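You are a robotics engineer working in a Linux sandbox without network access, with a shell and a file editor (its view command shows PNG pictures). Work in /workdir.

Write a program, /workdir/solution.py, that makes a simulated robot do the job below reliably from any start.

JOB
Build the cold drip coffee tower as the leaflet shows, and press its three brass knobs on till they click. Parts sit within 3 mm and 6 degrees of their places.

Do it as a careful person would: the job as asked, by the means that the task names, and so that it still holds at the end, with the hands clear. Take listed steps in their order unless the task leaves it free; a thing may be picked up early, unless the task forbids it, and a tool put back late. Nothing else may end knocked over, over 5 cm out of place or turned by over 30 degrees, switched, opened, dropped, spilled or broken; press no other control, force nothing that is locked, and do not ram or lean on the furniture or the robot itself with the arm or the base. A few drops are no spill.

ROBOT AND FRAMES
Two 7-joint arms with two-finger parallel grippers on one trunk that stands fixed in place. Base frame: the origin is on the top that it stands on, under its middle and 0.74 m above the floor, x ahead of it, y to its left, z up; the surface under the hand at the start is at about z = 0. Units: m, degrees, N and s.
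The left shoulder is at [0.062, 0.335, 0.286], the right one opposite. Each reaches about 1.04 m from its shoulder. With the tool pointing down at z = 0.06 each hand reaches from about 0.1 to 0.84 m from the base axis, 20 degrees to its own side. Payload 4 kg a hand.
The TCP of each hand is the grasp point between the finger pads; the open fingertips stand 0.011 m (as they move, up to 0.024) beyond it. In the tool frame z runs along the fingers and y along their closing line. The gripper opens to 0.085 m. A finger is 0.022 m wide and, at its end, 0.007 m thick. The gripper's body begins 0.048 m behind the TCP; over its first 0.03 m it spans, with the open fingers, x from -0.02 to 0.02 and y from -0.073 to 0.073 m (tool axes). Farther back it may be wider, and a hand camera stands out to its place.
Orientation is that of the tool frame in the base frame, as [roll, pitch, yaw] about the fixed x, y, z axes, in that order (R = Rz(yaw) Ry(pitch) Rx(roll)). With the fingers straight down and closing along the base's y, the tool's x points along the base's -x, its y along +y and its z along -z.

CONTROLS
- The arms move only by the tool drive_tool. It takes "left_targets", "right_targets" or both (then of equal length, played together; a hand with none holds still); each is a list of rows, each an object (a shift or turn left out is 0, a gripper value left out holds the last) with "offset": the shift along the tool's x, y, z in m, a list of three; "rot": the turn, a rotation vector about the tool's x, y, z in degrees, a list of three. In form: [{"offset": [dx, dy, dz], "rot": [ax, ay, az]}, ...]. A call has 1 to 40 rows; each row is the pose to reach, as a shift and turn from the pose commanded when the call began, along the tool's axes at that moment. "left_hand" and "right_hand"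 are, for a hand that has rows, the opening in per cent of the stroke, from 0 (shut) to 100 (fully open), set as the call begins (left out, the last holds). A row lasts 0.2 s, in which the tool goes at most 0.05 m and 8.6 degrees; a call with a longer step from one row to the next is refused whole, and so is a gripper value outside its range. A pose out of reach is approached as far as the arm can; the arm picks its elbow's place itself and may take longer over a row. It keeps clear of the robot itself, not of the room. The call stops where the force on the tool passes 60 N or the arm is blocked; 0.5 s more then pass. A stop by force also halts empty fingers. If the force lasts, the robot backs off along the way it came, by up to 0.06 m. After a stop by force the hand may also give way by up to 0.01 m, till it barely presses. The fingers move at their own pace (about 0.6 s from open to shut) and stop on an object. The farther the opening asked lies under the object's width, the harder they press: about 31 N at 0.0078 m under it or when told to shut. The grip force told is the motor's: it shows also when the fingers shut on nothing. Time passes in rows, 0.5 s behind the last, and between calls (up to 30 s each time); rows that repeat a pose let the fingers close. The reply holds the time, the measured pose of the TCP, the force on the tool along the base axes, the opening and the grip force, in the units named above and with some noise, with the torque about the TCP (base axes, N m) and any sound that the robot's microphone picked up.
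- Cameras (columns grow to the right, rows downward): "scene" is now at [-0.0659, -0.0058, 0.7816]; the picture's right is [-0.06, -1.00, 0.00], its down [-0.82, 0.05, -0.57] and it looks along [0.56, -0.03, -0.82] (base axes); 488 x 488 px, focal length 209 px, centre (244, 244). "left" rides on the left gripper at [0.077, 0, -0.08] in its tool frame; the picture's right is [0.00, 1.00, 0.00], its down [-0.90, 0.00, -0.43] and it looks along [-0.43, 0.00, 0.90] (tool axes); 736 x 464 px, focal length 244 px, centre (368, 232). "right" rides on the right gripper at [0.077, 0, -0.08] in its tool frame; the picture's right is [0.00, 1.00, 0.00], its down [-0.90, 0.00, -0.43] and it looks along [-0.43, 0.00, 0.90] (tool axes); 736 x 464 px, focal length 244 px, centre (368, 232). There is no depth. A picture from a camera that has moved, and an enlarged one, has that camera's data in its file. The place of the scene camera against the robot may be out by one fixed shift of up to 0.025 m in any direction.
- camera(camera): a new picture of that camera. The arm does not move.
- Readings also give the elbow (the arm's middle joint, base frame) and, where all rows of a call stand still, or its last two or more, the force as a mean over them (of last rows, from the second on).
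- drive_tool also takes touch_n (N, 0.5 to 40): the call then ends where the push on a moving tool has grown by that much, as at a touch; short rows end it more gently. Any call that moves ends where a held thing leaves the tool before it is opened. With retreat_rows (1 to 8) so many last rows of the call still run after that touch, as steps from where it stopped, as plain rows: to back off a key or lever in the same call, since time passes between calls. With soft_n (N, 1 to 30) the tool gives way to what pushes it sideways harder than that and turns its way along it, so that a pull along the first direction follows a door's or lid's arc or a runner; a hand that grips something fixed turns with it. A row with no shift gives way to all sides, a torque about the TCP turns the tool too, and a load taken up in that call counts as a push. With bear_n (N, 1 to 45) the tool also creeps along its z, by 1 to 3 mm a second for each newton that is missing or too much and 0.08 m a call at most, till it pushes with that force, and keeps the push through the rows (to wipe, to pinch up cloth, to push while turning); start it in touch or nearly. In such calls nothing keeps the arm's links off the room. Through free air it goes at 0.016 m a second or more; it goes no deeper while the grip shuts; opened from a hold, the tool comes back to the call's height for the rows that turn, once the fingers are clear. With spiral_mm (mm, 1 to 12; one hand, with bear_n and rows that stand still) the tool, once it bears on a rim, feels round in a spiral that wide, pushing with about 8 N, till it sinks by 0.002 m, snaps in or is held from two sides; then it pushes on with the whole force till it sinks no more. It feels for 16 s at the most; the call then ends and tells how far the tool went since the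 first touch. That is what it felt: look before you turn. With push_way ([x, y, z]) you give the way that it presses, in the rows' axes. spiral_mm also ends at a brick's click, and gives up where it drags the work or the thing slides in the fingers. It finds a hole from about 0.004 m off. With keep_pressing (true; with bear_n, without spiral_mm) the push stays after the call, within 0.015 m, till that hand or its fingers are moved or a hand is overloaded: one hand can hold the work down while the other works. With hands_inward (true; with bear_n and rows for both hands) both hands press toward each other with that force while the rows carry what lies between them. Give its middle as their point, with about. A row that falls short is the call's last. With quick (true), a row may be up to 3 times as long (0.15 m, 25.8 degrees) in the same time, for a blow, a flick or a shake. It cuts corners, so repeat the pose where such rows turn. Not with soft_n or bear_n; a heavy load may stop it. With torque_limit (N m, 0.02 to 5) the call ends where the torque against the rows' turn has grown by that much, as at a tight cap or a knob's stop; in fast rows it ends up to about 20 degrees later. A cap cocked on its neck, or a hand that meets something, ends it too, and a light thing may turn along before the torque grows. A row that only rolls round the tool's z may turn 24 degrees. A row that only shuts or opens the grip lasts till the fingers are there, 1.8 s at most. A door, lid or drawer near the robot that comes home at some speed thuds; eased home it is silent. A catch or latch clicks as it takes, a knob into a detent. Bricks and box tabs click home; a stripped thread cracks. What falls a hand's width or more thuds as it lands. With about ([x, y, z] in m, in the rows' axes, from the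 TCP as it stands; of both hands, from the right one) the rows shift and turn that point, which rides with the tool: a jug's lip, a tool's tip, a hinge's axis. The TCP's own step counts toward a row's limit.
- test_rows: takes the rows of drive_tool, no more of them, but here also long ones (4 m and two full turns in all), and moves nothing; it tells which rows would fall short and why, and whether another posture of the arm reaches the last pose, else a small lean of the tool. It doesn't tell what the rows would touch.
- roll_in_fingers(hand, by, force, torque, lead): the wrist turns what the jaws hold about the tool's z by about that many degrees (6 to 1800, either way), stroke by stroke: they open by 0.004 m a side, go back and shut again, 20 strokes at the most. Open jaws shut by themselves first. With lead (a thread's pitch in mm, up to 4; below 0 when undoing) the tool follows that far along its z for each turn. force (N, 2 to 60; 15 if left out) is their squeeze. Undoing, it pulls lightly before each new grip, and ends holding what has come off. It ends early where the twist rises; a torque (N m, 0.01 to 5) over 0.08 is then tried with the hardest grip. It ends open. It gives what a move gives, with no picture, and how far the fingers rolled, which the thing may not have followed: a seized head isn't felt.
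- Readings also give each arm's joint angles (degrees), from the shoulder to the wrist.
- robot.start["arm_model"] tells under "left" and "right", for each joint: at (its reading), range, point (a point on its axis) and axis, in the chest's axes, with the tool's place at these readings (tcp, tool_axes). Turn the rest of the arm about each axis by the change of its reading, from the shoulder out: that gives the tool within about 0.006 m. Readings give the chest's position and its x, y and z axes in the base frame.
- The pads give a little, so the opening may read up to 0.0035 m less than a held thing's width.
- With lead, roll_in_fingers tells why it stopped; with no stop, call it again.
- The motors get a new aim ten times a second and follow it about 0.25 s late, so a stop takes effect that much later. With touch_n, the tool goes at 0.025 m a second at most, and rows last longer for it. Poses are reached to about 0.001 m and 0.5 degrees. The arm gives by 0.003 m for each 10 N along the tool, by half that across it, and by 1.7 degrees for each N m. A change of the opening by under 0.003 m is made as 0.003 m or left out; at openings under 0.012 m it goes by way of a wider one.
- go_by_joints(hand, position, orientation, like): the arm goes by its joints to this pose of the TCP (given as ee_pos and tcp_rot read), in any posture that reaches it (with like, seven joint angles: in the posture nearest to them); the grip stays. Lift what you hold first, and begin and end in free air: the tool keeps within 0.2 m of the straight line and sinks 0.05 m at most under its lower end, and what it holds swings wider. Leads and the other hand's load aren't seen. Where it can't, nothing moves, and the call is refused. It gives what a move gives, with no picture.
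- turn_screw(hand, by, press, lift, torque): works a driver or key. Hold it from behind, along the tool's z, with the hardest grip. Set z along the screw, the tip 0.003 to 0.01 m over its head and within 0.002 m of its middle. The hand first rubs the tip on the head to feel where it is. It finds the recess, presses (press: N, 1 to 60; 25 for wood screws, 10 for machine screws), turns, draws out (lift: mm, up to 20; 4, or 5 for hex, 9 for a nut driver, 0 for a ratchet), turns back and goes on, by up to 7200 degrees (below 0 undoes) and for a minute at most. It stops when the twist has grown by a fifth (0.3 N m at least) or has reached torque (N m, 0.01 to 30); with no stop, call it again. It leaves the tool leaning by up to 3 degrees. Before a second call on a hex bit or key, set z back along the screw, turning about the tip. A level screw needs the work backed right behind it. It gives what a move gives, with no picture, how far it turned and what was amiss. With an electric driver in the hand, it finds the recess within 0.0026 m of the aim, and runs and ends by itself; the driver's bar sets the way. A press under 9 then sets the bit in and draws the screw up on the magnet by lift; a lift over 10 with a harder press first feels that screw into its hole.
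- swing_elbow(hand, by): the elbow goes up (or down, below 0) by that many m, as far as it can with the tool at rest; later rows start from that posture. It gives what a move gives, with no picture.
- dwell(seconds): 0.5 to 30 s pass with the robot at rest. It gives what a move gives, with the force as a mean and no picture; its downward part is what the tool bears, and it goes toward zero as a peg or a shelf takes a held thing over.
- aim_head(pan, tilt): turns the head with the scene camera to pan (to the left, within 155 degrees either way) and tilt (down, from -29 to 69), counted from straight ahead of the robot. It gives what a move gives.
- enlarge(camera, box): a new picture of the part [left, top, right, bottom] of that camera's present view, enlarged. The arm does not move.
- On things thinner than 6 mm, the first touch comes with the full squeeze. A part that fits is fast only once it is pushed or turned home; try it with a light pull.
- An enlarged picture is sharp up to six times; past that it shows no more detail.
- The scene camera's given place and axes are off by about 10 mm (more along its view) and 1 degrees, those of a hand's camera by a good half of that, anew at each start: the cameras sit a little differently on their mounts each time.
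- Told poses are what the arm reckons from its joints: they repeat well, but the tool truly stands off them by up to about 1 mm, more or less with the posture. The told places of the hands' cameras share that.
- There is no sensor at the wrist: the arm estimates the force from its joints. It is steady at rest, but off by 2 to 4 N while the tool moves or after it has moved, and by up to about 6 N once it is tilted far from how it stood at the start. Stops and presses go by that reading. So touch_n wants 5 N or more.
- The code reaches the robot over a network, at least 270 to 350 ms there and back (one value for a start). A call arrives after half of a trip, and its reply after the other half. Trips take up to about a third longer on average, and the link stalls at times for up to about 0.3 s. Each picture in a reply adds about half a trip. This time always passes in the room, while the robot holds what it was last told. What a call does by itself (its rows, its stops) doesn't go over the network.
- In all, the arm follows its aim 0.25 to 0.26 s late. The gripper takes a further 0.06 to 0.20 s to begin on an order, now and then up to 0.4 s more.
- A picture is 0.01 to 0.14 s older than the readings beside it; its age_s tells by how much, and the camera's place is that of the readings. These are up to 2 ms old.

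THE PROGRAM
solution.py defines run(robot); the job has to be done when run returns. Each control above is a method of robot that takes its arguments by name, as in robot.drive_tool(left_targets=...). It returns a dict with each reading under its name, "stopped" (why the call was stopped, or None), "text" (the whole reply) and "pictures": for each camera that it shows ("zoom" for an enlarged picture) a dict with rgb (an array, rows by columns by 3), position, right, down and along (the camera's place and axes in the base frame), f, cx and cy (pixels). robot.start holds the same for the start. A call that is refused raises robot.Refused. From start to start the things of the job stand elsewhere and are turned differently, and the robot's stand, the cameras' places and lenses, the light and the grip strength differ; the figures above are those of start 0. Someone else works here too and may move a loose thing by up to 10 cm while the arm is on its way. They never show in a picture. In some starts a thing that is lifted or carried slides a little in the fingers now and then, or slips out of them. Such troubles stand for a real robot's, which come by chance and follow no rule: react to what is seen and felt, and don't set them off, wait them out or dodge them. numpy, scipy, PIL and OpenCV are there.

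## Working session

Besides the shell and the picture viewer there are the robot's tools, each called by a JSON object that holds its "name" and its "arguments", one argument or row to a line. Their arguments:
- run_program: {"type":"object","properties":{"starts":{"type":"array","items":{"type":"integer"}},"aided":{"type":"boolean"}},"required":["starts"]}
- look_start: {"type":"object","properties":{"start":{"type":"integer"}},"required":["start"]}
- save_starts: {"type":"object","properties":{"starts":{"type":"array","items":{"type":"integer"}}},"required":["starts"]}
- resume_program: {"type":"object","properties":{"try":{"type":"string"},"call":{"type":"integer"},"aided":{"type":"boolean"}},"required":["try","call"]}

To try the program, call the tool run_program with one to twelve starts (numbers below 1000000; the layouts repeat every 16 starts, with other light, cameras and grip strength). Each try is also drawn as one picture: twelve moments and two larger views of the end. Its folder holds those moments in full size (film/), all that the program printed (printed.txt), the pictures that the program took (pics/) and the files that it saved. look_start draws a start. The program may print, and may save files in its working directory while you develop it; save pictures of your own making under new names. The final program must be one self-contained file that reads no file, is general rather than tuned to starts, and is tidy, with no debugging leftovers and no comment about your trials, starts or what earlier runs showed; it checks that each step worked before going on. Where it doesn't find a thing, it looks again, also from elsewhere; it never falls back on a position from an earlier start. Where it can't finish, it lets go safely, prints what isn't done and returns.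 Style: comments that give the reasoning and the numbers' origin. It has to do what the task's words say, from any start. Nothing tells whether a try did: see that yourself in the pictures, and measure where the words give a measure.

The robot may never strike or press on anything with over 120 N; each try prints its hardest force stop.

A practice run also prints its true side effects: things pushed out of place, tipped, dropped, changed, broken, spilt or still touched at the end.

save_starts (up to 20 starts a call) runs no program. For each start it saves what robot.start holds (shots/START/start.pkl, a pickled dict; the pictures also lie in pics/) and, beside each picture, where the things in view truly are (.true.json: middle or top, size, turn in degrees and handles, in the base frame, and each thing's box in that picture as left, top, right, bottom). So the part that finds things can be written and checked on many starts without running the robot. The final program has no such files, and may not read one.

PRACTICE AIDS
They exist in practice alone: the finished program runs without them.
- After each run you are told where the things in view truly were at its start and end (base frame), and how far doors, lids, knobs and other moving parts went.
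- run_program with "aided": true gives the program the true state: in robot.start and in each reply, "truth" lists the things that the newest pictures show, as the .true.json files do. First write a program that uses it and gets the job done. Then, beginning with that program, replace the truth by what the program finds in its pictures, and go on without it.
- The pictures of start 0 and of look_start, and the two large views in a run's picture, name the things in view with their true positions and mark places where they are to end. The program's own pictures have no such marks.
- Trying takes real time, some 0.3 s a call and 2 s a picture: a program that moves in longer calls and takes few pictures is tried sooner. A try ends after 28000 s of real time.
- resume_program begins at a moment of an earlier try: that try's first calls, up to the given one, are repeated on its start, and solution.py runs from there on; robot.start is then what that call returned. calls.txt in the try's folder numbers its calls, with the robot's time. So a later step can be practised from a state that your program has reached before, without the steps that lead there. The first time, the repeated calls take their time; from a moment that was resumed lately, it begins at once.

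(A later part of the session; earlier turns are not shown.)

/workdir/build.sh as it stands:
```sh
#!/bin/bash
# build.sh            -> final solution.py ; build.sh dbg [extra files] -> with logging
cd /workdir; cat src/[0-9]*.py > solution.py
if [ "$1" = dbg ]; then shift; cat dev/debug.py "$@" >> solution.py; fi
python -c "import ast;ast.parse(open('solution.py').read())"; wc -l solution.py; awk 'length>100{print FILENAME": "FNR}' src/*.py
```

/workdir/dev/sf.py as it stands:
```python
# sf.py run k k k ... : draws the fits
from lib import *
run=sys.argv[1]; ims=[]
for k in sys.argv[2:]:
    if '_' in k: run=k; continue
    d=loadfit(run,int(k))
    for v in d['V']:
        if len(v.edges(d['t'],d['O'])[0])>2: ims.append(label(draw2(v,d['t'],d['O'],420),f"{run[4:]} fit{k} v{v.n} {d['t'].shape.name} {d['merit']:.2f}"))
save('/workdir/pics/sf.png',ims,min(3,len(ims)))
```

{"name": "run_program", "arguments": {
  "starts": [88,89,90,91,92,93,94,95,96,97]
}}

```text
start 88: the program ran to its end; ended at 652 s after 297 calls; force stops 0; side effects: none; picture: runs/020_start88/film.png
truly, at the start (base frame, m): long post middle [0.591, -0.399, 0.071], turned 135.0 degrees; short post middle [0.286, -0.095, 0.061], turned 135.0 degrees; long post middle [0.552, -0.361, 0.071], turned 135.0 degrees; short post middle [0.247, -0.057, 0.061], turned 135.0 degrees; long post middle [0.513, -0.322, 0.071], turned 135.0 degrees; short post middle [0.209, -0.018, 0.061], turned 135.0 degrees; tower shelf middle [0.72, -0.369, 0.027], turned 135.0 degrees; tower shelf middle [0.235, 0.115, 0.027], turned 135.0 degrees; coffee beaker middle [0.598, -0.124, 0.05], turned -130.0 degrees; amber grounds cup middle [0.639, -0.199, 0.039], turned 41.0 degrees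; spreader sieve middle [0.752, -0.261, 0.037], turned 64.0 degrees; blue water bowl middle [0.445, 0.028, 0.046], turned 135.0 degrees; valve needle middle [0.371, -0.039, 0.045], turned 135.0 degrees; bowl lid middle [0.389, 0.092, 0.022], turned 135.0 degrees; brass knob middle [0.296, 0.011, 0.018], turned 112.0 degrees; brass knob middle [0.326, -0.026, 0.018], turned -85.0 degrees
truly, at the end (base frame, m): long post middle [0.443, -0.097, 0.091], turned 101.0 degrees; short post middle [0.511, -0.165, 0.191], turned 110.0 degrees; long post middle [0.511, -0.166, 0.091], turned 100.0 degrees; short post middle [0.443, -0.097, 0.191], turned 80.0 degrees; long post middle [0.441, -0.167, 0.091], turned -180.0 degrees; short post middle [0.442, -0.167, 0.191], turned 69.0 degrees; tower shelf middle [0.465, -0.143, 0.133], turned 135.0 degrees; tower shelf middle [0.466, -0.142, 0.227], turned 135.0 degrees; coffee beaker middle [0.475, -0.134, 0.065], turned -95.0 degrees; amber grounds cup middle [0.474, -0.134, 0.153], turned 56.0 degrees; spreader sieve middle [0.473, -0.134, 0.17], turned 88.0 degrees; blue water bowl middle [0.474, -0.133, 0.254], turned 120.0 degrees; valve needle middle [0.474, -0.133, 0.255], turned 121.0 degrees; bowl lid middle [0.475, -0.133, 0.299], turned 110.0 degrees; brass knob middle [0.442, -0.167, 0.242], turned 66.0 degrees; brass knob middle [0.443, -0.097, 0.242], turned -40.0 degrees
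The tower is built.

start 89: the program ran to its end; ended at 660 s after 297 calls; force stops 0; side effects: none; picture: runs/020_start89/film.png
truly, at the start (base frame, m): long post middle [0.626, -0.364, 0.071], turned 135.0 degrees; short post middle [0.322, -0.06, 0.061], turned 135.0 degrees; long post middle [0.587, -0.325, 0.071], turned 135.0 degrees; short post middle [0.283, -0.021, 0.061], turned 135.0 degrees; long post middle [0.548, -0.286, 0.071], turned 135.0 degrees; short post middle [0.244, 0.018, 0.061], turned 135.0 degrees; tower shelf middle [0.755, -0.334, 0.027], turned 135.0 degrees; tower shelf middle [0.271, 0.151, 0.027], turned 135.0 degrees; coffee beaker middle [0.594, -0.229, 0.05], turned 114.0 degrees; amber grounds cup middle [0.813, -0.177, 0.039], turned 156.0 degrees; spreader sieve middle [0.658, -0.019, 0.037], turned 153.0 degrees; blue water bowl middle [0.481, 0.064, 0.046], turned 135.0 degrees; valve needle middle [0.407, -0.004, 0.045], turned 135.0 degrees; bowl lid middle [0.408, 0.169, 0.022], turned 58.0 degrees; brass knob middle [0.369, -0.013, 0.018], turned -20.0 degrees; brass knob middle [0.4, -0.052, 0.018], turned 44.0 degrees
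truly, at the end (base frame, m): long post middle [0.477, -0.131, 0.091], turned 180.0 degrees; short post middle [0.477, -0.131, 0.191], turned 81.0 degrees; long post middle [0.478, -0.062, 0.091], turned 89.0 degrees; short post middle [0.478, -0.062, 0.191], turned 81.0 degrees; long post middle [0.546, -0.13, 0.091], turned 87.0 degrees; short post middle [0.546, -0.13, 0.191], turned 89.0 degrees; tower shelf middle [0.501, -0.108, 0.133], turned 135.0 degrees; tower shelf middle [0.501, -0.107, 0.227], turned 135.0 degrees; coffee beaker middle [0.51, -0.098, 0.065], turned 119.0 degrees; amber grounds cup middle [0.51, -0.099, 0.153], turned 170.0 degrees; spreader sieve middle [0.509, -0.098, 0.17], turned 148.0 degrees; blue water bowl middle [0.51, -0.098, 0.254], turned 120.0 degrees; valve needle middle [0.51, -0.098, 0.255], turned 120.0 degrees; bowl lid middle [0.511, -0.098, 0.299], turned 22.0 degrees; brass knob middle [0.477, -0.131, 0.242], turned -173.0 degrees; brass knob middle [0.546, -0.13, 0.242], turned -42.0 degrees
The tower is built.

start 90: the program ran to its end; ended at 655 s after 297 calls; force stops 0; side effects: none; picture: runs/020_start90/film.png
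truly, at the start (base frame, m): long post middle [0.555, -0.364, 0.071], turned 135.0 degrees; short post middle [0.251, -0.06, 0.061], turned 135.0 degrees; long post middle [0.516, -0.325, 0.071], turned 135.0 degrees; short post middle [0.212, -0.021, 0.061], turned 135.0 degrees; long post middle [0.477, -0.286, 0.071], turned 135.0 degrees; short post middle [0.173, 0.018, 0.061], turned 135.0 degrees; tower shelf middle [0.685, -0.334, 0.027], turned 135.0 degrees; tower shelf middle [0.2, 0.151, 0.027], turned 135.0 degrees; coffee beaker middle [0.621, -0.093, 0.05], turned -54.0 degrees; amber grounds cup middle [0.74, -0.179, 0.039], turned -84.0 degrees; spreader sieve middle [0.495, -0.391, 0.034], turned -5.0 degrees; blue water bowl middle [0.41, 0.064, 0.046], turned 135.0 degrees; valve needle middle [0.336, -0.003, 0.045], turned 135.0 degrees; bowl lid middle [0.353, -0.194, 0.022], turned 166.0 degrees; brass knob middle [0.275, -0.028, 0.018], turned -49.0 degrees; brass knob middle [0.269, 0.083, 0.018], turned 173.0 degrees
truly, at the end (base frame, m): long post middle [0.475, -0.13, 0.091], turned 90.0 degrees; short post middle [0.407, -0.062, 0.191], turned 110.0 degrees; long post middle [0.407, -0.062, 0.091], turned 90.0 degrees; short post middle [0.406, -0.131, 0.191], turned 81.0 degrees; long post middle [0.406, -0.131, 0.091], turned 180.0 degrees; short post middle [0.475, -0.13, 0.191], turned 89.0 degrees; tower shelf middle [0.43, -0.108, 0.133], turned 135.0 degrees; tower shelf middle [0.43, -0.107, 0.227], turned 135.0 degrees; coffee beaker middle [0.439, -0.098, 0.065], turned -39.0 degrees; amber grounds cup middle [0.439, -0.098, 0.153], turned -59.0 degrees; spreader sieve middle [0.44, -0.099, 0.17], turned 29.0 degrees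; blue water bowl middle [0.44, -0.099, 0.254], turned 120.0 degrees; valve needle middle [0.441, -0.098, 0.255], turned 120.0 degrees; bowl lid middle [0.44, -0.098, 0.299], turned -79.0 degrees; brass knob middle [0.407, -0.062, 0.242], turned -65.0 degrees; brass knob middle [0.406, -0.131, 0.242], turned 148.0 degrees
The tower is built.

start 91: the program ran to its end; ended at 641 s after 297 calls; force stops 0; side effects: none; picture: runs/020_start91/film.png
truly, at the start (base frame, m): long post middle [0.626, -0.364, 0.071], turned 135.0 degrees; short post middle [0.322, -0.06, 0.061], turned 135.0 degrees; long post middle [0.587, -0.325, 0.071], turned 135.0 degrees; short post middle [0.283, -0.021, 0.061], turned 135.0 degrees; long post middle [0.548, -0.286, 0.071], turned 135.0 degrees; short post middle [0.244, 0.018, 0.061], turned 135.0 degrees; tower shelf middle [0.755, -0.334, 0.027], turned 135.0 degrees; tower shelf middle [0.271, 0.151, 0.027], turned 135.0 degrees; coffee beaker middle [0.663, -0.08, 0.05], turned 111.0 degrees; amber grounds cup middle [0.814, -0.189, 0.039], turned -170.0 degrees; spreader sieve middle [0.447, -0.229, 0.037], turned -58.0 degrees; blue water bowl middle [0.443, 0.057, 0.046], turned -154.0 degrees; valve needle middle [0.407, -0.003, 0.045], turned 135.0 degrees; bowl lid middle [0.383, 0.232, 0.022], turned 27.0 degrees; brass knob middle [0.509, 0.011, 0.018], turned -39.0 degrees; brass knob middle [0.319, -0.011, 0.018], turned 172.0 degrees
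truly, at the end (base frame, m): long post middle [0.478, -0.062, 0.091], turned 90.0 degrees; short post middle [0.546, -0.13, 0.191], turned 109.0 degrees; long post middle [0.546, -0.13, 0.091], turned 89.0 degrees; short post middle [0.478, -0.062, 0.191], turned 80.0 degrees; long post middle [0.477, -0.131, 0.091], turned -179.0 degrees; short post middle [0.477, -0.131, 0.191], turned 70.0 degrees; tower shelf middle [0.5, -0.107, 0.133], turned 135.0 degrees; tower shelf middle [0.501, -0.107, 0.227], turned 135.0 degrees; coffee beaker middle [0.51, -0.099, 0.065], turned 117.0 degrees; amber grounds cup middle [0.509, -0.098, 0.153], turned -155.0 degrees; spreader sieve middle [0.509, -0.099, 0.17], turned -53.0 degrees; blue water bowl middle [0.509, -0.098, 0.254], turned -178.0 degrees; valve needle middle [0.509, -0.098, 0.255], turned -159.0 degrees; bowl lid middle [0.509, -0.098, 0.299], turned -8.0 degrees; brass knob middle [0.546, -0.13, 0.242], turned -74.0 degrees; brass knob middle [0.477, -0.131, 0.242], turned 177.0 degrees
The tower is built.

start 92: the program ran to its end; ended at 910 s after 386 calls; force stops 0; side effects: none; picture: runs/020_start92/film.png
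truly, at the start (base frame, m): long post middle [0.626, -0.364, 0.071], turned 135.0 degrees; short post middle [0.322, -0.06, 0.061], turned 135.0 degrees; long post middle [0.587, -0.325, 0.071], turned 135.0 degrees; short post middle [0.283, -0.021, 0.061], turned 135.0 degrees; long post middle [0.548, -0.286, 0.071], turned 135.0 degrees; short post middle [0.244, 0.018, 0.061], turned 135.0 degrees; tower shelf middle [0.755, -0.334, 0.027], turned 135.0 degrees; tower shelf middle [0.271, 0.151, 0.027], turned 135.0 degrees; coffee beaker middle [0.648, -0.041, 0.05], turned -14.0 degrees; amber grounds cup middle [0.796, -0.147, 0.039], turned 98.0 degrees; spreader sieve middle [0.705, -0.211, 0.037], turned 3.0 degrees; blue water bowl middle [0.481, 0.064, 0.046], turned 135.0 degrees; valve needle middle [0.407, -0.003, 0.045], turned 135.0 degrees; bowl lid middle [0.424, 0.127, 0.022], turned 135.0 degrees; brass knob middle [0.351, -0.009, 0.018], turned -104.0 degrees; brass knob middle [0.383, -0.042, 0.018], turned 98.0 degrees
truly, at the end (base frame, m): long post middle [0.546, -0.13, 0.091], turned 100.0 degrees; short post middle [0.478, -0.062, 0.191], turned 80.0 degrees; long post middle [0.478, -0.062, 0.091], turned 90.0 degrees; short post middle [0.546, -0.13, 0.191], turned 105.0 degrees; long post middle [0.477, -0.131, 0.091], turned 180.0 degrees; short post middle [0.477, -0.131, 0.191], turned 71.0 degrees; tower shelf middle [0.5, -0.107, 0.133], turned 135.0 degrees; tower shelf middle [0.501, -0.107, 0.227], turned 135.0 degrees; coffee beaker middle [0.51, -0.099, 0.065], turned -19.0 degrees; amber grounds cup middle [0.508, -0.099, 0.153], turned 103.0 degrees; spreader sieve middle [0.508, -0.099, 0.17], turned 19.0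 degrees; blue water bowl middle [0.509, -0.099, 0.254], turned 120.0 degrees; valve needle middle [0.509, -0.099, 0.255], turned 110.0 degrees; bowl lid middle [0.51, -0.098, 0.299], turned 109.0 degrees; brass knob middle [0.477, -0.131, 0.242], turned -179.0 degrees; brass knob middle [0.478, -0.062, 0.242], turned 43.0 degrees
knob: it slipped out of the fingers
knob: it slipped out of the fingers
knob: it slipped out of the fingers
The tower is built.

start 93: the program ran to its end; ended at 692 s after 305 calls; force stops 0; side effects: none; picture: runs/020_start93/film.png
truly, at the start (base frame, m): long post middle [0.555, -0.364, 0.071], turned 135.0 degrees; short post middle [0.251, -0.06, 0.061], turned 135.0 degrees; long post middle [0.516, -0.325, 0.071], turned 135.0 degrees; short post middle [0.212, -0.021, 0.061], turned 135.0 degrees; long post middle [0.477, -0.286, 0.071], turned 135.0 degrees; short post middle [0.173, 0.018, 0.061], turned 135.0 degrees; tower shelf middle [0.685, -0.334, 0.027], turned 135.0 degrees; tower shelf middle [0.2, 0.151, 0.027], turned 135.0 degrees; coffee beaker middle [0.622, -0.069, 0.05], turned 138.0 degrees; amber grounds cup middle [0.755, -0.177, 0.039], turned 113.0 degrees; spreader sieve middle [0.648, -0.177, 0.037], turned 146.0 degrees; blue water bowl middle [0.41, 0.064, 0.046], turned 135.0 degrees; valve needle middle [0.336, -0.003, 0.045], turned 135.0 degrees; bowl lid middle [0.354, 0.127, 0.022], turned 135.0 degrees; brass knob middle [0.321, 0.045, 0.018], turned -50.0 degrees; brass knob middle [0.386, 0.007, 0.018], turned -82.0 degrees
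truly, at the end (base frame, m): long post middle [0.475, -0.13, 0.091], turned 90.0 degrees; short post middle [0.406, -0.131, 0.191], turned 80.0 degrees; long post middle [0.407, -0.062, 0.091], turned 90.0 degrees; short post middle [0.408, -0.062, 0.191], turned 80.0 degrees; long post middle [0.406, -0.131, 0.091], turned -180.0 degrees; short post middle [0.476, -0.13, 0.191], turned 89.0 degrees; tower shelf middle [0.43, -0.108, 0.133], turned 135.0 degrees; tower shelf middle [0.43, -0.107, 0.227], turned 135.0 degrees; coffee beaker middle [0.439, -0.098, 0.065], turned 142.0 degrees; amber grounds cup middle [0.438, -0.099, 0.153], turned 129.0 degrees; spreader sieve middle [0.439, -0.099, 0.17], turned 161.0 degrees; blue water bowl middle [0.439, -0.098, 0.254], turned 120.0 degrees; bowl lid middle [0.44, -0.098, 0.299], turned 110.0 degrees; brass knob middle [0.408, -0.062, 0.242], turned -155.0 degrees; brass knob middle [0.476, -0.13, 0.242], turned -17.0 degrees; brass knob middle [0.406, -0.131, 0.242], turned 140.0 degrees
The tower is built.

start 94: the program ran to its end; ended at 652 s after 297 calls; force stops 0; side effects: none; picture: runs/020_start94/film.png
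truly, at the start (base frame, m): long post middle [0.59, -0.4, 0.071], turned 135.0 degrees; short post middle [0.286, -0.095, 0.061], turned 135.0 degrees; long post middle [0.552, -0.361, 0.071], turned 135.0 degrees; short post middle [0.247, -0.057, 0.061], turned 135.0 degrees; long post middle [0.513, -0.322, 0.071], turned 135.0 degrees; short post middle [0.209, -0.018, 0.061], turned 135.0 degrees; tower shelf middle [0.72, -0.369, 0.027], turned 135.0 degrees; tower shelf middle [0.235, 0.115, 0.027], turned 135.0 degrees; coffee beaker middle [0.653, -0.112, 0.05], turned 9.0 degrees; amber grounds cup middle [0.645, -0.219, 0.039], turned 39.0 degrees; spreader sieve middle [0.545, -0.442, 0.033], turned 57.0 degrees; blue water bowl middle [0.434, 0.013, 0.046], turned 144.0 degrees; valve needle middle [0.371, -0.039, 0.045], turned 135.0 degrees; bowl lid middle [0.385, 0.153, 0.022], turned -65.0 degrees; brass knob middle [0.266, -0.023, 0.018], turned -8.0 degrees; brass knob middle [0.29, 0.031, 0.018], turned -91.0 degrees
truly, at the end (base frame, m): long post middle [0.441, -0.167, 0.091], turned -169.0 degrees; short post middle [0.443, -0.098, 0.191], turned 80.0 degrees; long post middle [0.511, -0.165, 0.091], turned 100.0 degrees; short post middle [0.511, -0.165, 0.191], turned 100.0 degrees; long post middle [0.443, -0.098, 0.091], turned 97.0 degrees; short post middle [0.442, -0.166, 0.191], turned 68.0 degrees; tower shelf middle [0.465, -0.143, 0.133], turned 135.0 degrees; tower shelf middle [0.466, -0.143, 0.227], turned 135.0 degrees; coffee beaker middle [0.474, -0.133, 0.065], turned 13.0 degrees; amber grounds cup middle [0.474, -0.134, 0.153], turned 54.0 degrees; spreader sieve middle [0.474, -0.133, 0.17], turned 122.0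 degrees; blue water bowl middle [0.474, -0.134, 0.254], turned 129.0 degrees; valve needle middle [0.473, -0.134, 0.255], turned 121.0 degrees; bowl lid middle [0.474, -0.134, 0.299], turned -99.0 degrees; brass knob middle [0.443, -0.098, 0.242], turned -13.0 degrees; brass knob middle [0.442, -0.166, 0.242], turned -86.0 degrees
The tower is built.

start 95: the program ran to its end; ended at 696 s after 308 calls; force stops 0; side effects: none; picture: runs/020_start95/film.png
truly, at the start (base frame, m): long post middle [0.626, -0.364, 0.071], turned 135.0 degrees; short post middle [0.322, -0.06, 0.061], turned 135.0 degrees; long post middle [0.587, -0.325, 0.071], turned 135.0 degrees; short post middle [0.283, -0.021, 0.061], turned 135.0 degrees; long post middle [0.548, -0.286, 0.071], turned 135.0 degrees; short post middle [0.244, 0.018, 0.061], turned 135.0 degrees; tower shelf middle [0.755, -0.334, 0.027], turned 135.0 degrees; tower shelf middle [0.271, 0.151, 0.027], turned 135.0 degrees; coffee beaker middle [0.704, -0.056, 0.05], turned -2.0 degrees; amber grounds cup middle [0.459, -0.245, 0.039], turned -168.0 degrees; spreader sieve middle [0.815, -0.165, 0.037], turned 77.0 degrees; blue water bowl middle [0.481, 0.064, 0.046], turned 135.0 degrees; valve needle middle [0.407, -0.003, 0.045], turned 135.0 degrees; bowl lid middle [0.604, 0.017, 0.022], turned -151.0 degrees; brass knob middle [0.395, 0.04, 0.018], turned -159.0 degrees; brass knob middle [0.445, -0.008, 0.018], turned 61.0 degrees
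truly, at the end (base frame, m): long post middle [0.546, -0.13, 0.091], turned 90.0 degrees; short post middle [0.478, -0.061, 0.191], turned 80.0 degrees; long post middle [0.478, -0.062, 0.091], turned 90.0 degrees; short post middle [0.546, -0.13, 0.191], turned 103.0 degrees; long post middle [0.477, -0.131, 0.091], turned -180.0 degrees; short post middle [0.477, -0.131, 0.191], turned 69.0 degrees; tower shelf middle [0.5, -0.107, 0.133], turned 135.0 degrees; tower shelf middle [0.501, -0.107, 0.227], turned 135.0 degrees; coffee beaker middle [0.51, -0.099, 0.065], turned 3.0 degrees; amber grounds cup middle [0.509, -0.099, 0.153], turned -152.0 degrees; blue water bowl middle [0.509, -0.098, 0.254], turned 121.0 degrees; valve needle middle [0.511, -0.097, 0.255], turned 121.0 degrees; bowl lid middle [0.51, -0.098, 0.299], turned -155.0 degrees; brass knob middle [0.478, -0.061, 0.242], turned -141.0 degrees; brass knob middle [0.546, -0.13, 0.242], turned -34.0 degrees; brass knob middle [0.477, -0.131, 0.242], turned 130.0 degrees
The tower is built.

start 96: the program ran to its end; ended at 784 s after 347 calls; force stops 0; side effects: none; picture: runs/020_start96/film.png
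truly, at the start (base frame, m): long post middle [0.626, -0.364, 0.071], turned 135.0 degrees; short post middle [0.322, -0.06, 0.061], turned 135.0 degrees; long post middle [0.587, -0.325, 0.071], turned 135.0 degrees; short post middle [0.283, -0.021, 0.061], turned 135.0 degrees; long post middle [0.548, -0.286, 0.071], turned 135.0 degrees; short post middle [0.244, 0.018, 0.061], turned 135.0 degrees; tower shelf middle [0.755, -0.334, 0.027], turned 135.0 degrees; tower shelf middle [0.271, 0.151, 0.027], turned 135.0 degrees; coffee beaker middle [0.454, -0.278, 0.047], turned -99.0 degrees; amber grounds cup middle [0.59, -0.242, 0.039], turned 109.0 degrees; spreader sieve middle [0.656, -0.028, 0.037], turned 55.0 degrees; blue water bowl middle [0.481, 0.064, 0.046], turned 135.0 degrees; valve needle middle [0.407, -0.003, 0.045], turned 135.0 degrees; bowl lid middle [0.463, 0.163, 0.022], turned 111.0 degrees; brass knob middle [0.404, 0.044, 0.018], turned -45.0 degrees; brass knob middle [0.342, -0.098, 0.018], turned 107.0 degrees
truly, at the end (base frame, m): long post middle [0.546, -0.13, 0.091], turned 91.0 degrees; short post middle [0.546, -0.13, 0.191], turned 110.0 degrees; long post middle [0.478, -0.062, 0.091], turned 90.0 degrees; short post middle [0.478, -0.062, 0.191], turned 81.0 degrees; long post middle [0.477, -0.132, 0.091], turned 180.0 degrees; short post middle [0.477, -0.131, 0.191], turned 71.0 degrees; tower shelf middle [0.5, -0.108, 0.133], turned 135.0 degrees; tower shelf middle [0.501, -0.107, 0.227], turned 135.0 degrees; coffee beaker middle [0.509, -0.098, 0.065], turned -105.0 degrees; amber grounds cup middle [0.509, -0.099, 0.153], turned 125.0 degrees; spreader sieve middle [0.511, -0.099, 0.17], turned 51.0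 degrees; blue water bowl middle [0.509, -0.099, 0.254], turned 120.0 degrees; valve needle middle [0.509, -0.099, 0.255], turned 120.0 degrees; bowl lid middle [0.51, -0.099, 0.299], turned 85.0 degrees; brass knob middle [0.478, -0.062, 0.242], turned -79.0 degrees; brass knob middle [0.477, -0.131, 0.242], turned 72.0 degrees
knob: it slipped out of the fingers
knob: it is not seen in its place
The tower is built.

start 97: the program ran to its end; ended at 653 s after 297 calls; force stops 0; side effects: none; picture: runs/020_start97/film.png
truly, at the start (base frame, m): long post middle [0.555, -0.293, 0.071], turned 135.0 degrees; short post middle [0.251, 0.011, 0.061], turned 135.0 degrees; long post middle [0.516, -0.254, 0.071], turned 135.0 degrees; short post middle [0.212, 0.05, 0.061], turned 135.0 degrees; long post middle [0.477, -0.216, 0.071], turned 135.0 degrees; short post middle [0.173, 0.088, 0.061], turned 135.0 degrees; tower shelf middle [0.685, -0.263, 0.027], turned 135.0 degrees; tower shelf middle [0.2, 0.221, 0.027], turned 135.0 degrees; coffee beaker middle [0.578, -0.002, 0.05], turned 14.0 degrees; amber grounds cup middle [0.552, -0.157, 0.039], turned 132.0 degrees; spreader sieve middle [0.686, -0.041, 0.037], turned 60.0 degrees; blue water bowl middle [0.41, 0.134, 0.046], turned 135.0 degrees; valve needle middle [0.336, 0.067, 0.045], turned 135.0 degrees; bowl lid middle [0.523, 0.091, 0.022], turned 161.0 degrees; brass knob middle [0.296, 0.116, 0.018], turned 30.0 degrees; brass knob middle [0.323, 0.022, 0.018], turned -179.0 degrees
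truly, at the end (base frame, m): long post middle [0.406, -0.061, 0.091], turned -180.0 degrees; short post middle [0.407, 0.009, 0.191], turned 90.0 degrees; long post middle [0.407, 0.009, 0.091], turned -100.0 degrees; short post middle [0.475, -0.059, 0.191], turned 91.0 degrees; long post middle [0.475, -0.059, 0.091], turned 88.0 degrees; short post middle [0.406, -0.061, 0.191], turned 80.0 degrees; tower shelf middle [0.43, -0.037, 0.133], turned 135.0 degrees; tower shelf middle [0.43, -0.036, 0.227], turned 135.0 degrees; coffee beaker middle [0.439, -0.028, 0.065], turned 20.0 degrees; amber grounds cup middle [0.439, -0.028, 0.153], turned 146.0 degrees; spreader sieve middle [0.438, -0.029, 0.17], turned 65.0 degrees; blue water bowl middle [0.439, -0.029, 0.254], turned 120.0 degrees; bowl lid middle [0.439, -0.029, 0.299], turned 157.0 degrees; brass knob middle [0.406, -0.061, 0.242], turned -55.0 degrees; brass knob middle [0.475, -0.059, 0.242], turned -173.0 degrees; brass knob middle [0.407, 0.009, 0.242], turned -72.0 degrees
The tower is built.
```

```bash
cd /workdir; for s in $(seq 88 97); do echo -n "$s clicks $(grep -c 'heard:.*\(snap\|click\)' runs/020_start$s/log.txt) thuds $(grep -c 'heard:.*thud' runs/020_start$s/log.txt) lowerF $(grep -c 'LOWER False' runs/020_start$s/log.txt) "; grep END runs/020_start$s/log.txt; done; grep -n -A75 -m1 "PRINT knob" runs/020_start96/log.txt | grep -v "  #.*drive [0-9]* {} " | cut -c1-210
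```

```text
88 clicks 3 thuds 0 lowerF 0 [ 652.1] END cpu 81.480971791 MB 348
89 clicks 3 thuds 0 lowerF 0 [ 659.7] END cpu 91.274510402 MB 345
90 clicks 3 thuds 0 lowerF 0 [ 654.7] END cpu 83.803343397 MB 349
91 clicks 3 thuds 0 lowerF 0 [ 641.0] END cpu 77.478159224 MB 350
92 clicks 3 thuds 2 lowerF 0 [ 909.9] END cpu 138.86564612 MB 345
93 clicks 3 thuds 0 lowerF 0 [ 691.8] END cpu 102.542635973 MB 351
94 clicks 3 thuds 0 lowerF 0 [ 651.7] END cpu 77.71270879 MB 348
95 clicks 3 thuds 0 lowerF 0 [ 695.3] END cpu 95.214610926 MB 348
96 clicks 3 thuds 0 lowerF 0 [ 784.2] END cpu 105.078470955 MB 348
97 clicks 3 thuds 0 lowerF 0 [ 652.7] END cpu 80.130344462 MB 349
265:[ 454.7] PRINT knob: it slipped out of the fingers
272-[ 472.6] FIT46 [51, 52, 53] 0.79 moved [ 0.3  0.1 -1. ] lid [462.8 164.3  22.1] tilt 0.3 
273-[ 472.6] FIT47 [51, 52, 53] 0.73 moved [-0.1 -0.1 -0.1] needle [406.2  -3.1  45.8] tilt 0.3 
274-[ 472.6] FIT48 [51, 52, 53] 0.86 moved [ 0.  -0.4 -0.5] knob [341.8 -97.4  17.4] tilt 0.2 
275-[ 472.6] FIT49 [51, 52, 53] 0.87 moved [ 0.  -0.2 -0.5] knob [404.   44.4  17.7] tilt 0.2 
276-[ 472.6] SEARCH knob [51, 52, 53] 3.8s 
277-          0.62 knob [285.2  25.3  13.8] tilt 91.6  
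278-          0.22 knob [410.9  -9.6  22.9] tilt 137.4 
286-[ 501.5] SEARCH knob [54, 55, 56] 7.7s 
287-          0.80 knob [284.8  23.8  17.4] tilt 90.4 
288-[ 501.5] FIT50 [54, 55, 56] 0.80 moved [-0.4 -1.5  3.6] knob [284.8  23.8  17.4] tilt 90.4 
289-[ 501.5] ===== knob 12
290-[ 501.5] PLAN knob [341.8 -97.4  17.4] tilt 0.2  cost 2.36 hold 0.0 w 18 pitch 0 HOME take tilt 0 head -100 leave tilt 0 head -135 5.4s
292-[ 523.6]   #224 drive 2 {'right_hand': 40.0} -> [341.3 -97.4 126.7] F [0.0, -1.8, -0.1] w 34.1 q [ 15  26 -33 116  20  43  20] ez 0.66 
294-[ 525.2] FIT51 [57] 0.92 moved [-0.1 -0.6 -0.2] knob [341.7 -98.1  17.2] tilt 0.4 
295-[ 529.3]   #227 drive 13 {'touch_n': 8} -> [341.8 -97.9  36. ] F [-0.1, -1.1, 0.0] w 34.1 q [ 24  37 -22 121  30  27  10] ez 0.62 
296-[ 530.8]   #228 drive 2 {'right_hand': 0.0} -> [341.8 -98.   36. ] F [0.0, -1.3, -0.3] w 17.9 q [ 24  37 -22 121  31  27  10] ez 0.62 
299-[ 536.4] FIT52 [58] 0.81 moved [-0.4 -0.7 -0.5] knob [ 475.4 -131.4  273.2] tilt 0.5 
300-[ 536.4] FIT53 [58] 0.86 moved [ 0.4 -0.1  0.6] shelf [ 500.  -107.4  227.6] tilt 0.0 
301-[ 539.1]   #232 drive 5 {'touch_n': 8} -> [ 475.7 -131.   276.9] F [-2.9, -1.1, 1.4] w 17.9 q [  7  25 -27  84  11  74   9] ez 0.67 
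302-[ 541.7]   #233 drive 7 {'touch_n': 8} -> [ 477.  -129.9  261.7] F [-1.6, -0.5, 0.5] w 17.9 q [  8  25 -27  86  12  71   9] ez 0.67 TOUCH row 7
303-[ 541.7] LOWER True [0.9 0.8 0.9]
304-[ 543.2]   #234 drive 2 {'right_hand': 31.8} -> [ 475.9 -130.2  261.3] F [-1.7, -0.2, 0.6] w 26.8 q [  7  25 -27  86  12  71   9] ez 0.67 
306-[ 544.6] FIT54 [59] 0.94 moved [ 0.  -0.1  0.8] knob [ 475.8 -131.5  242.3] tilt 0.4 
308-[ 548.5]   #238 drive 2 {'right_hand': 0.0} -> [ 475.9 -131.7  294.2] F [-0.6, -1.6, -0.1] w 0.0 q [  8  24 -27  81  11  78  10] ez 0.67 
310-[ 555.1]   #240 drive 23 {'touch_n': 25} -> [ 476.5 -130.7  275. ] F [-1.8, -0.6, -0.1] w 0.0 q [  8  25 -27  84  11  74   9] ez 0.67 TOUCH row 21 heard: snap
312-[ 556.3] ===== knob 13
313-[ 556.3] PLAN knob [404.   44.4  17.7] tilt 0.2  cost 3.69 hold 1.4 w 18 pitch 0 HOME take tilt 0 head -130 leave tilt 0 head -165 4.3s
315-[ 564.8]   #243 drive 2 {'right_hand': 40.0} -> [406.   47.2 221.8] F [-1.8, -1.6, -1.0] w 34.1 q [ 31  34 -28  79  16  70 -10] ez 0.64 
317-[ 567.3] FIT55 [60] 0.94 moved [-0.6 -0.6 -0.5] knob [403.4  43.8  17.2] tilt 0.5 
318-[ 571.6]   #246 drive 13 {'touch_n': 8} -> [406.1  47.   35.8] F [-1.2, -0.7, -0.2] w 34.1 q [ 34  48 -22  92  24  44 -17] ez 0.57 
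319-[ 573.1]   #247 drive 2 {'right_hand': 0.0} -> [406.2  46.9  35.5] F [-0.9, -1.0, -0.3] w 17.9 q [ 34  48 -22  92  24  44 -17] ez 0.57 
322-[ 578.2] FIT56 [61] 0.84 moved [-1.3 -0.2 -0.1] knob [476.1 -62.  272.4] tilt 0.9 
323-[ 578.2] FIT57 [61] 0.87 moved [0.5 0.5 0.4] shelf [ 500.4 -106.9  227.4] tilt 0.1 
324-[ 580.8]   #251 drive 5 {'touch_n': 8} -> [482.5 -60.8 275.9] F [-0.9, -0.7, -0.7] w 17.9 q [ 21  29 -20  76  10  76 -26] ez 0.66 
325-[ 583.3]   #252 drive 7 {'touch_n': 8} -> [482.4 -59.8 261. ] F [0.0, -1.4, 1.5] w 17.9 q [ 20  29 -20  78  10  73 -26] ez 0.66 TOUCH row 7
326-[ 583.3] LOWER True [0.1 0.8 1. ]
327-[ 584.8]   #253 drive 2 {'right_hand': 31.8} -> [482.3 -59.8 261. ] F [0.2, -1.3, 0.6] w 26.8 q [ 20  29 -20  78  10  73 -26] ez 0.66 
329-[ 586.2] FIT58 [62] 0.93 moved [-1.  -0.3  0.8] knob [476.9 -61.8 242.3] tilt 0.5 
331-[ 590.1]   #257 drive 2 {'right_hand': 0.0} -> [477.7 -61.4 294. ] F [0.2, -2.8, 0.2] w 0.0 q [ 21  28 -20  74   9  80 -25] ez 0.66 
333-[ 597.0]   #259 drive 23 {'touch_n': 25} -> [478.  -61.  275.2] F [-2.0, -1.1, 1.8] w 0.0 q [ 21  28 -19  77   9  76 -25] ez 0.66 TOUCH row 23 heard: snap
335-[ 598.3] ===== knob 14
336-[ 598.3] PLAN knob [284.8  23.8  17.4] tilt 90.4  cost 18.94 hold 3.0 w 18 pitch 75 HOME take tilt 15 head -52 leave tilt 75 head 75 3.3s
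338-[ 608.3]   #262 drive 2 {'right_hand': 31.8} -> [290.6  16.8 130. ] F [-0.7, -1.5, 1.3] w 26.8 q [ 10  38 -52 109  21  43  59] ez 0.62 
340-[ 610.0] FIT59 [63] 0.79 moved [ 0.5  0.2 -0.2] knob [285.2  24.   17.2] tilt 89.6 
```

View /workdir/runs/020_start96/film.png

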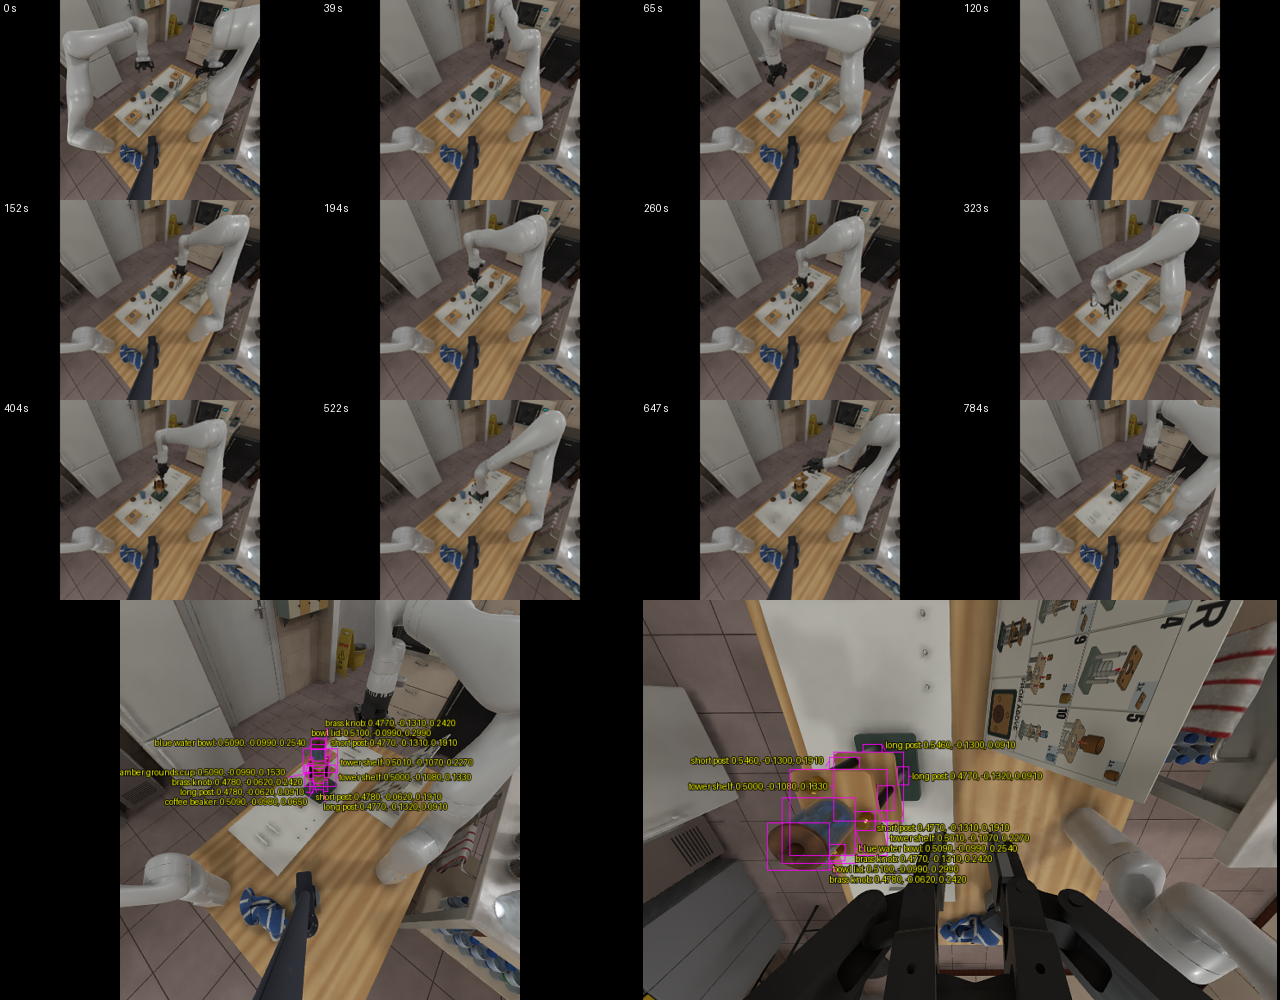

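```bash
cd /workdir; sed -n 340,392p runs/020_start96/log.txt | grep -v "  #.*drive [0-9]* {} " | cut -c1-200; OMP_NUM_THREADS=1 python dev/sf.py 020_start96 60 61 62 63
```

```text
[ 610.0] FIT59 [63] 0.79 moved [ 0.5  0.2 -0.2] knob [285.2  24.   17.2] tilt 89.6 
[ 614.0]   #265 drive 12 {'touch_n': 8} -> [291.8  16.   37.4] F [-0.5, -0.5, 0.9] w 26.8 q [ 18  46 -40 114  29  28  54] ez 0.58 
[ 615.6]   #266 drive 2 {'right_hand': 0.0} -> [292.   16.   37.5] F [-0.4, -0.3, 0.8] w 17.9 q [ 18  46 -40 114  29  28  54] ez 0.58 
[ 620.5]   #268 swing 0 {'by': 0.0} -> [309.3   5.3  67.5] F [-1.0, -0.3, 0.2] w 17.9 q [ 28  35 -19 117 -14  24  82] ez 0.63 
[ 636.1] FIT60 [64] 0.74 moved [0.2 1.7 0.6] knob [ 545.4 -127.8  274.5] tilt 1.0 
[ 636.1] FIT61 [64] 0.82 moved [ 0.4 -0.6  0.9] shelf [ 500.8 -107.5  227.9] tilt 0.1 
[ 639.0]   #278 drive 6 {'touch_n': 8} -> [ 541.  -152.5  265.8] F [-0.1, -2.9, 3.2] w 17.9 q [-15  38   2 112 -83  79 -30] ez 0.62 
[ 641.5]   #279 drive 7 {'touch_n': 8} -> [ 540.1 -151.7  252.8] F [0.3, -2.1, 3.9] w 17.9 q [-15  40   1 113 -84  79 -27] ez 0.61 TOUCH row 7
[ 641.5] LOWER True [-0.2  0.2  2.9]
[ 643.0]   #280 drive 2 {'right_hand': 31.8} -> [ 539.9 -152.   252.3] F [0.9, -1.7, 2.9] w 26.8 q [-15  40   1 113 -84  79 -27] ez 0.61 
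[ 644.4] FIT62 [65] 0.77 moved [-0.2 -2.7  1.5] knob [ 545.7 -133.2  243. ] tilt 2.6 
[ 644.4] PRINT knob: it is not seen in its place
[ 674.4] FIT63 [66, 67, 68] 0.87 moved [ 0.2 -0.1  2.3] knob [ 546.1 -130.6  243.8] tilt 0.2 
[ 678.5]   #300 drive 2 {'right_hand': 0.0} -> [ 545.9 -130.5  293.9] F [-0.7, -1.0, 0.4] w 0.0 q [ 36  32  26  68 -13  84 -81] ez 0.64 
[ 685.6]   #302 drive 23 {'touch_n': 25} -> [ 547.2 -129.6  275. ] F [-1.7, -1.2, 0.9] w 0.0 q [ 38  32  27  71 -14  79 -80] ez 0.64 TOUCH row 23 heard: snap
[ 686.9] ===== bowl 15
[ 686.9] PLAN bowl [480.1  64.4  46.1] tilt 0.2  cost 0.05 hold 0.0 w 58 pitch 0 HOME take tilt 0 head -140 leave tilt 0 head -155 0.6s
[ 693.9]   #305 drive 2 {'right_hand': 87.1} -> [480.9  64.6 179.4] F [-1.2, -1.7, 0.9] w 74.0 q [43 42 -1 68  0 70 -3] ez 0.6 
[ 695.5] FIT64 [69] 0.92 moved [ 0.1 -0.3  0.1] bowl [480.3  64.1  46.2] tilt 0.2 
[ 700.6]   #308 drive 18 {'touch_n': 8} -> [480.8  64.1  74.2] F [-1.2, -2.2, 0.7] w 74.0 q [42 49 -1 75  0 56 -3] ez 0.56 
[ 702.8]   #309 drive 2 {'right_hand': 0.0} -> [480.8  64.   74.5] F [-1.2, -2.7, 1.0] w 57.6 q [42 49 -1 75  0 56 -3] ez 0.56 
[ 708.4] FIT65 [70] 0.82 moved [-0.4 -0.3  0.4] bowl [509.  -98.7 290.6] tilt 0.4 
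[ 708.4] FIT66 [70] 0.90 moved [-0.2  0.3  0.3] shelf [ 500.7 -107.2  227.3] tilt 0.0 
```

View /workdir/pics/sf.png

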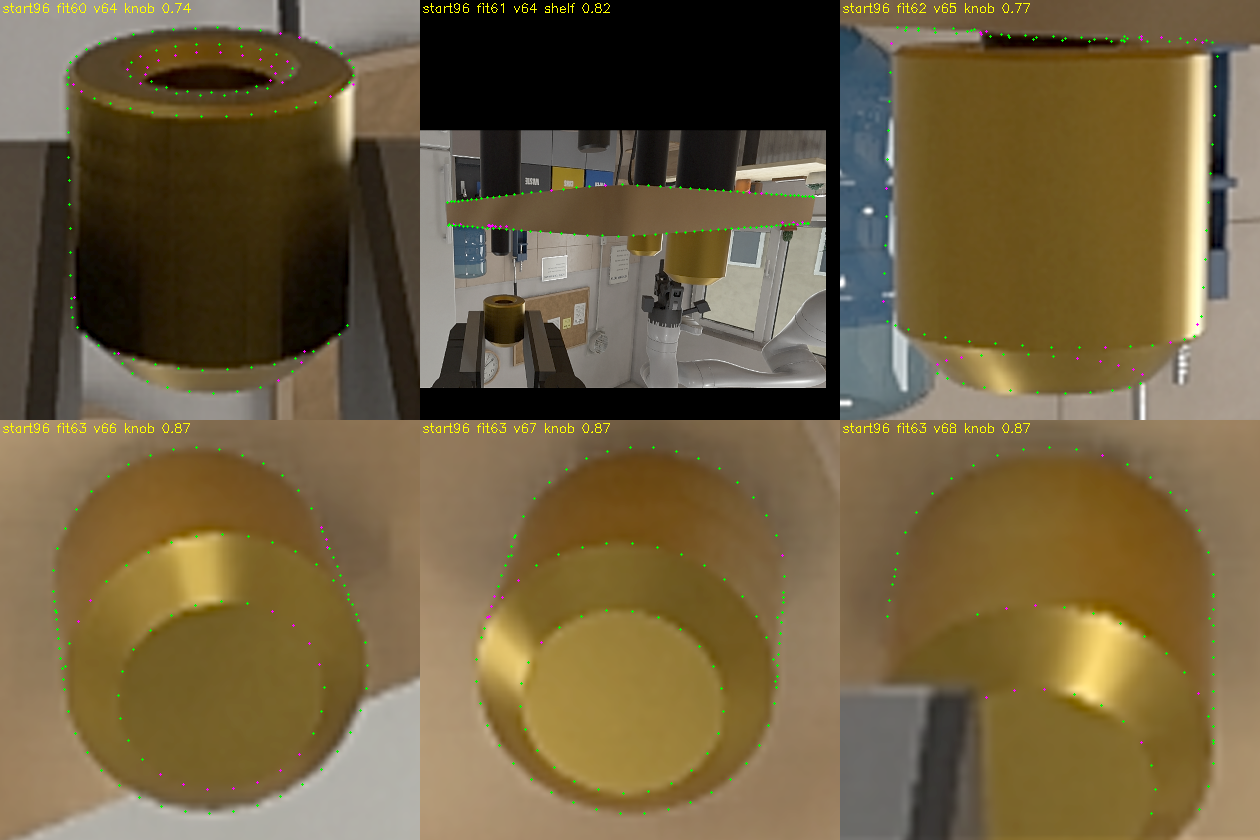

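```bash
cd /workdir; ./build.sh; grep -n "log(\|pickle\|open(" solution.py; md5sum solution.py
```

```text
1856 solution.py
543:        seen = np.log(np.stack([g / r, b / r, np.maximum(r, b)], -1) + 0.01)
544:        low, high = np.log(np.array(colour) + 0.01).T
df26a5e1b66974995799e1dbb5e03eec  solution.py
```

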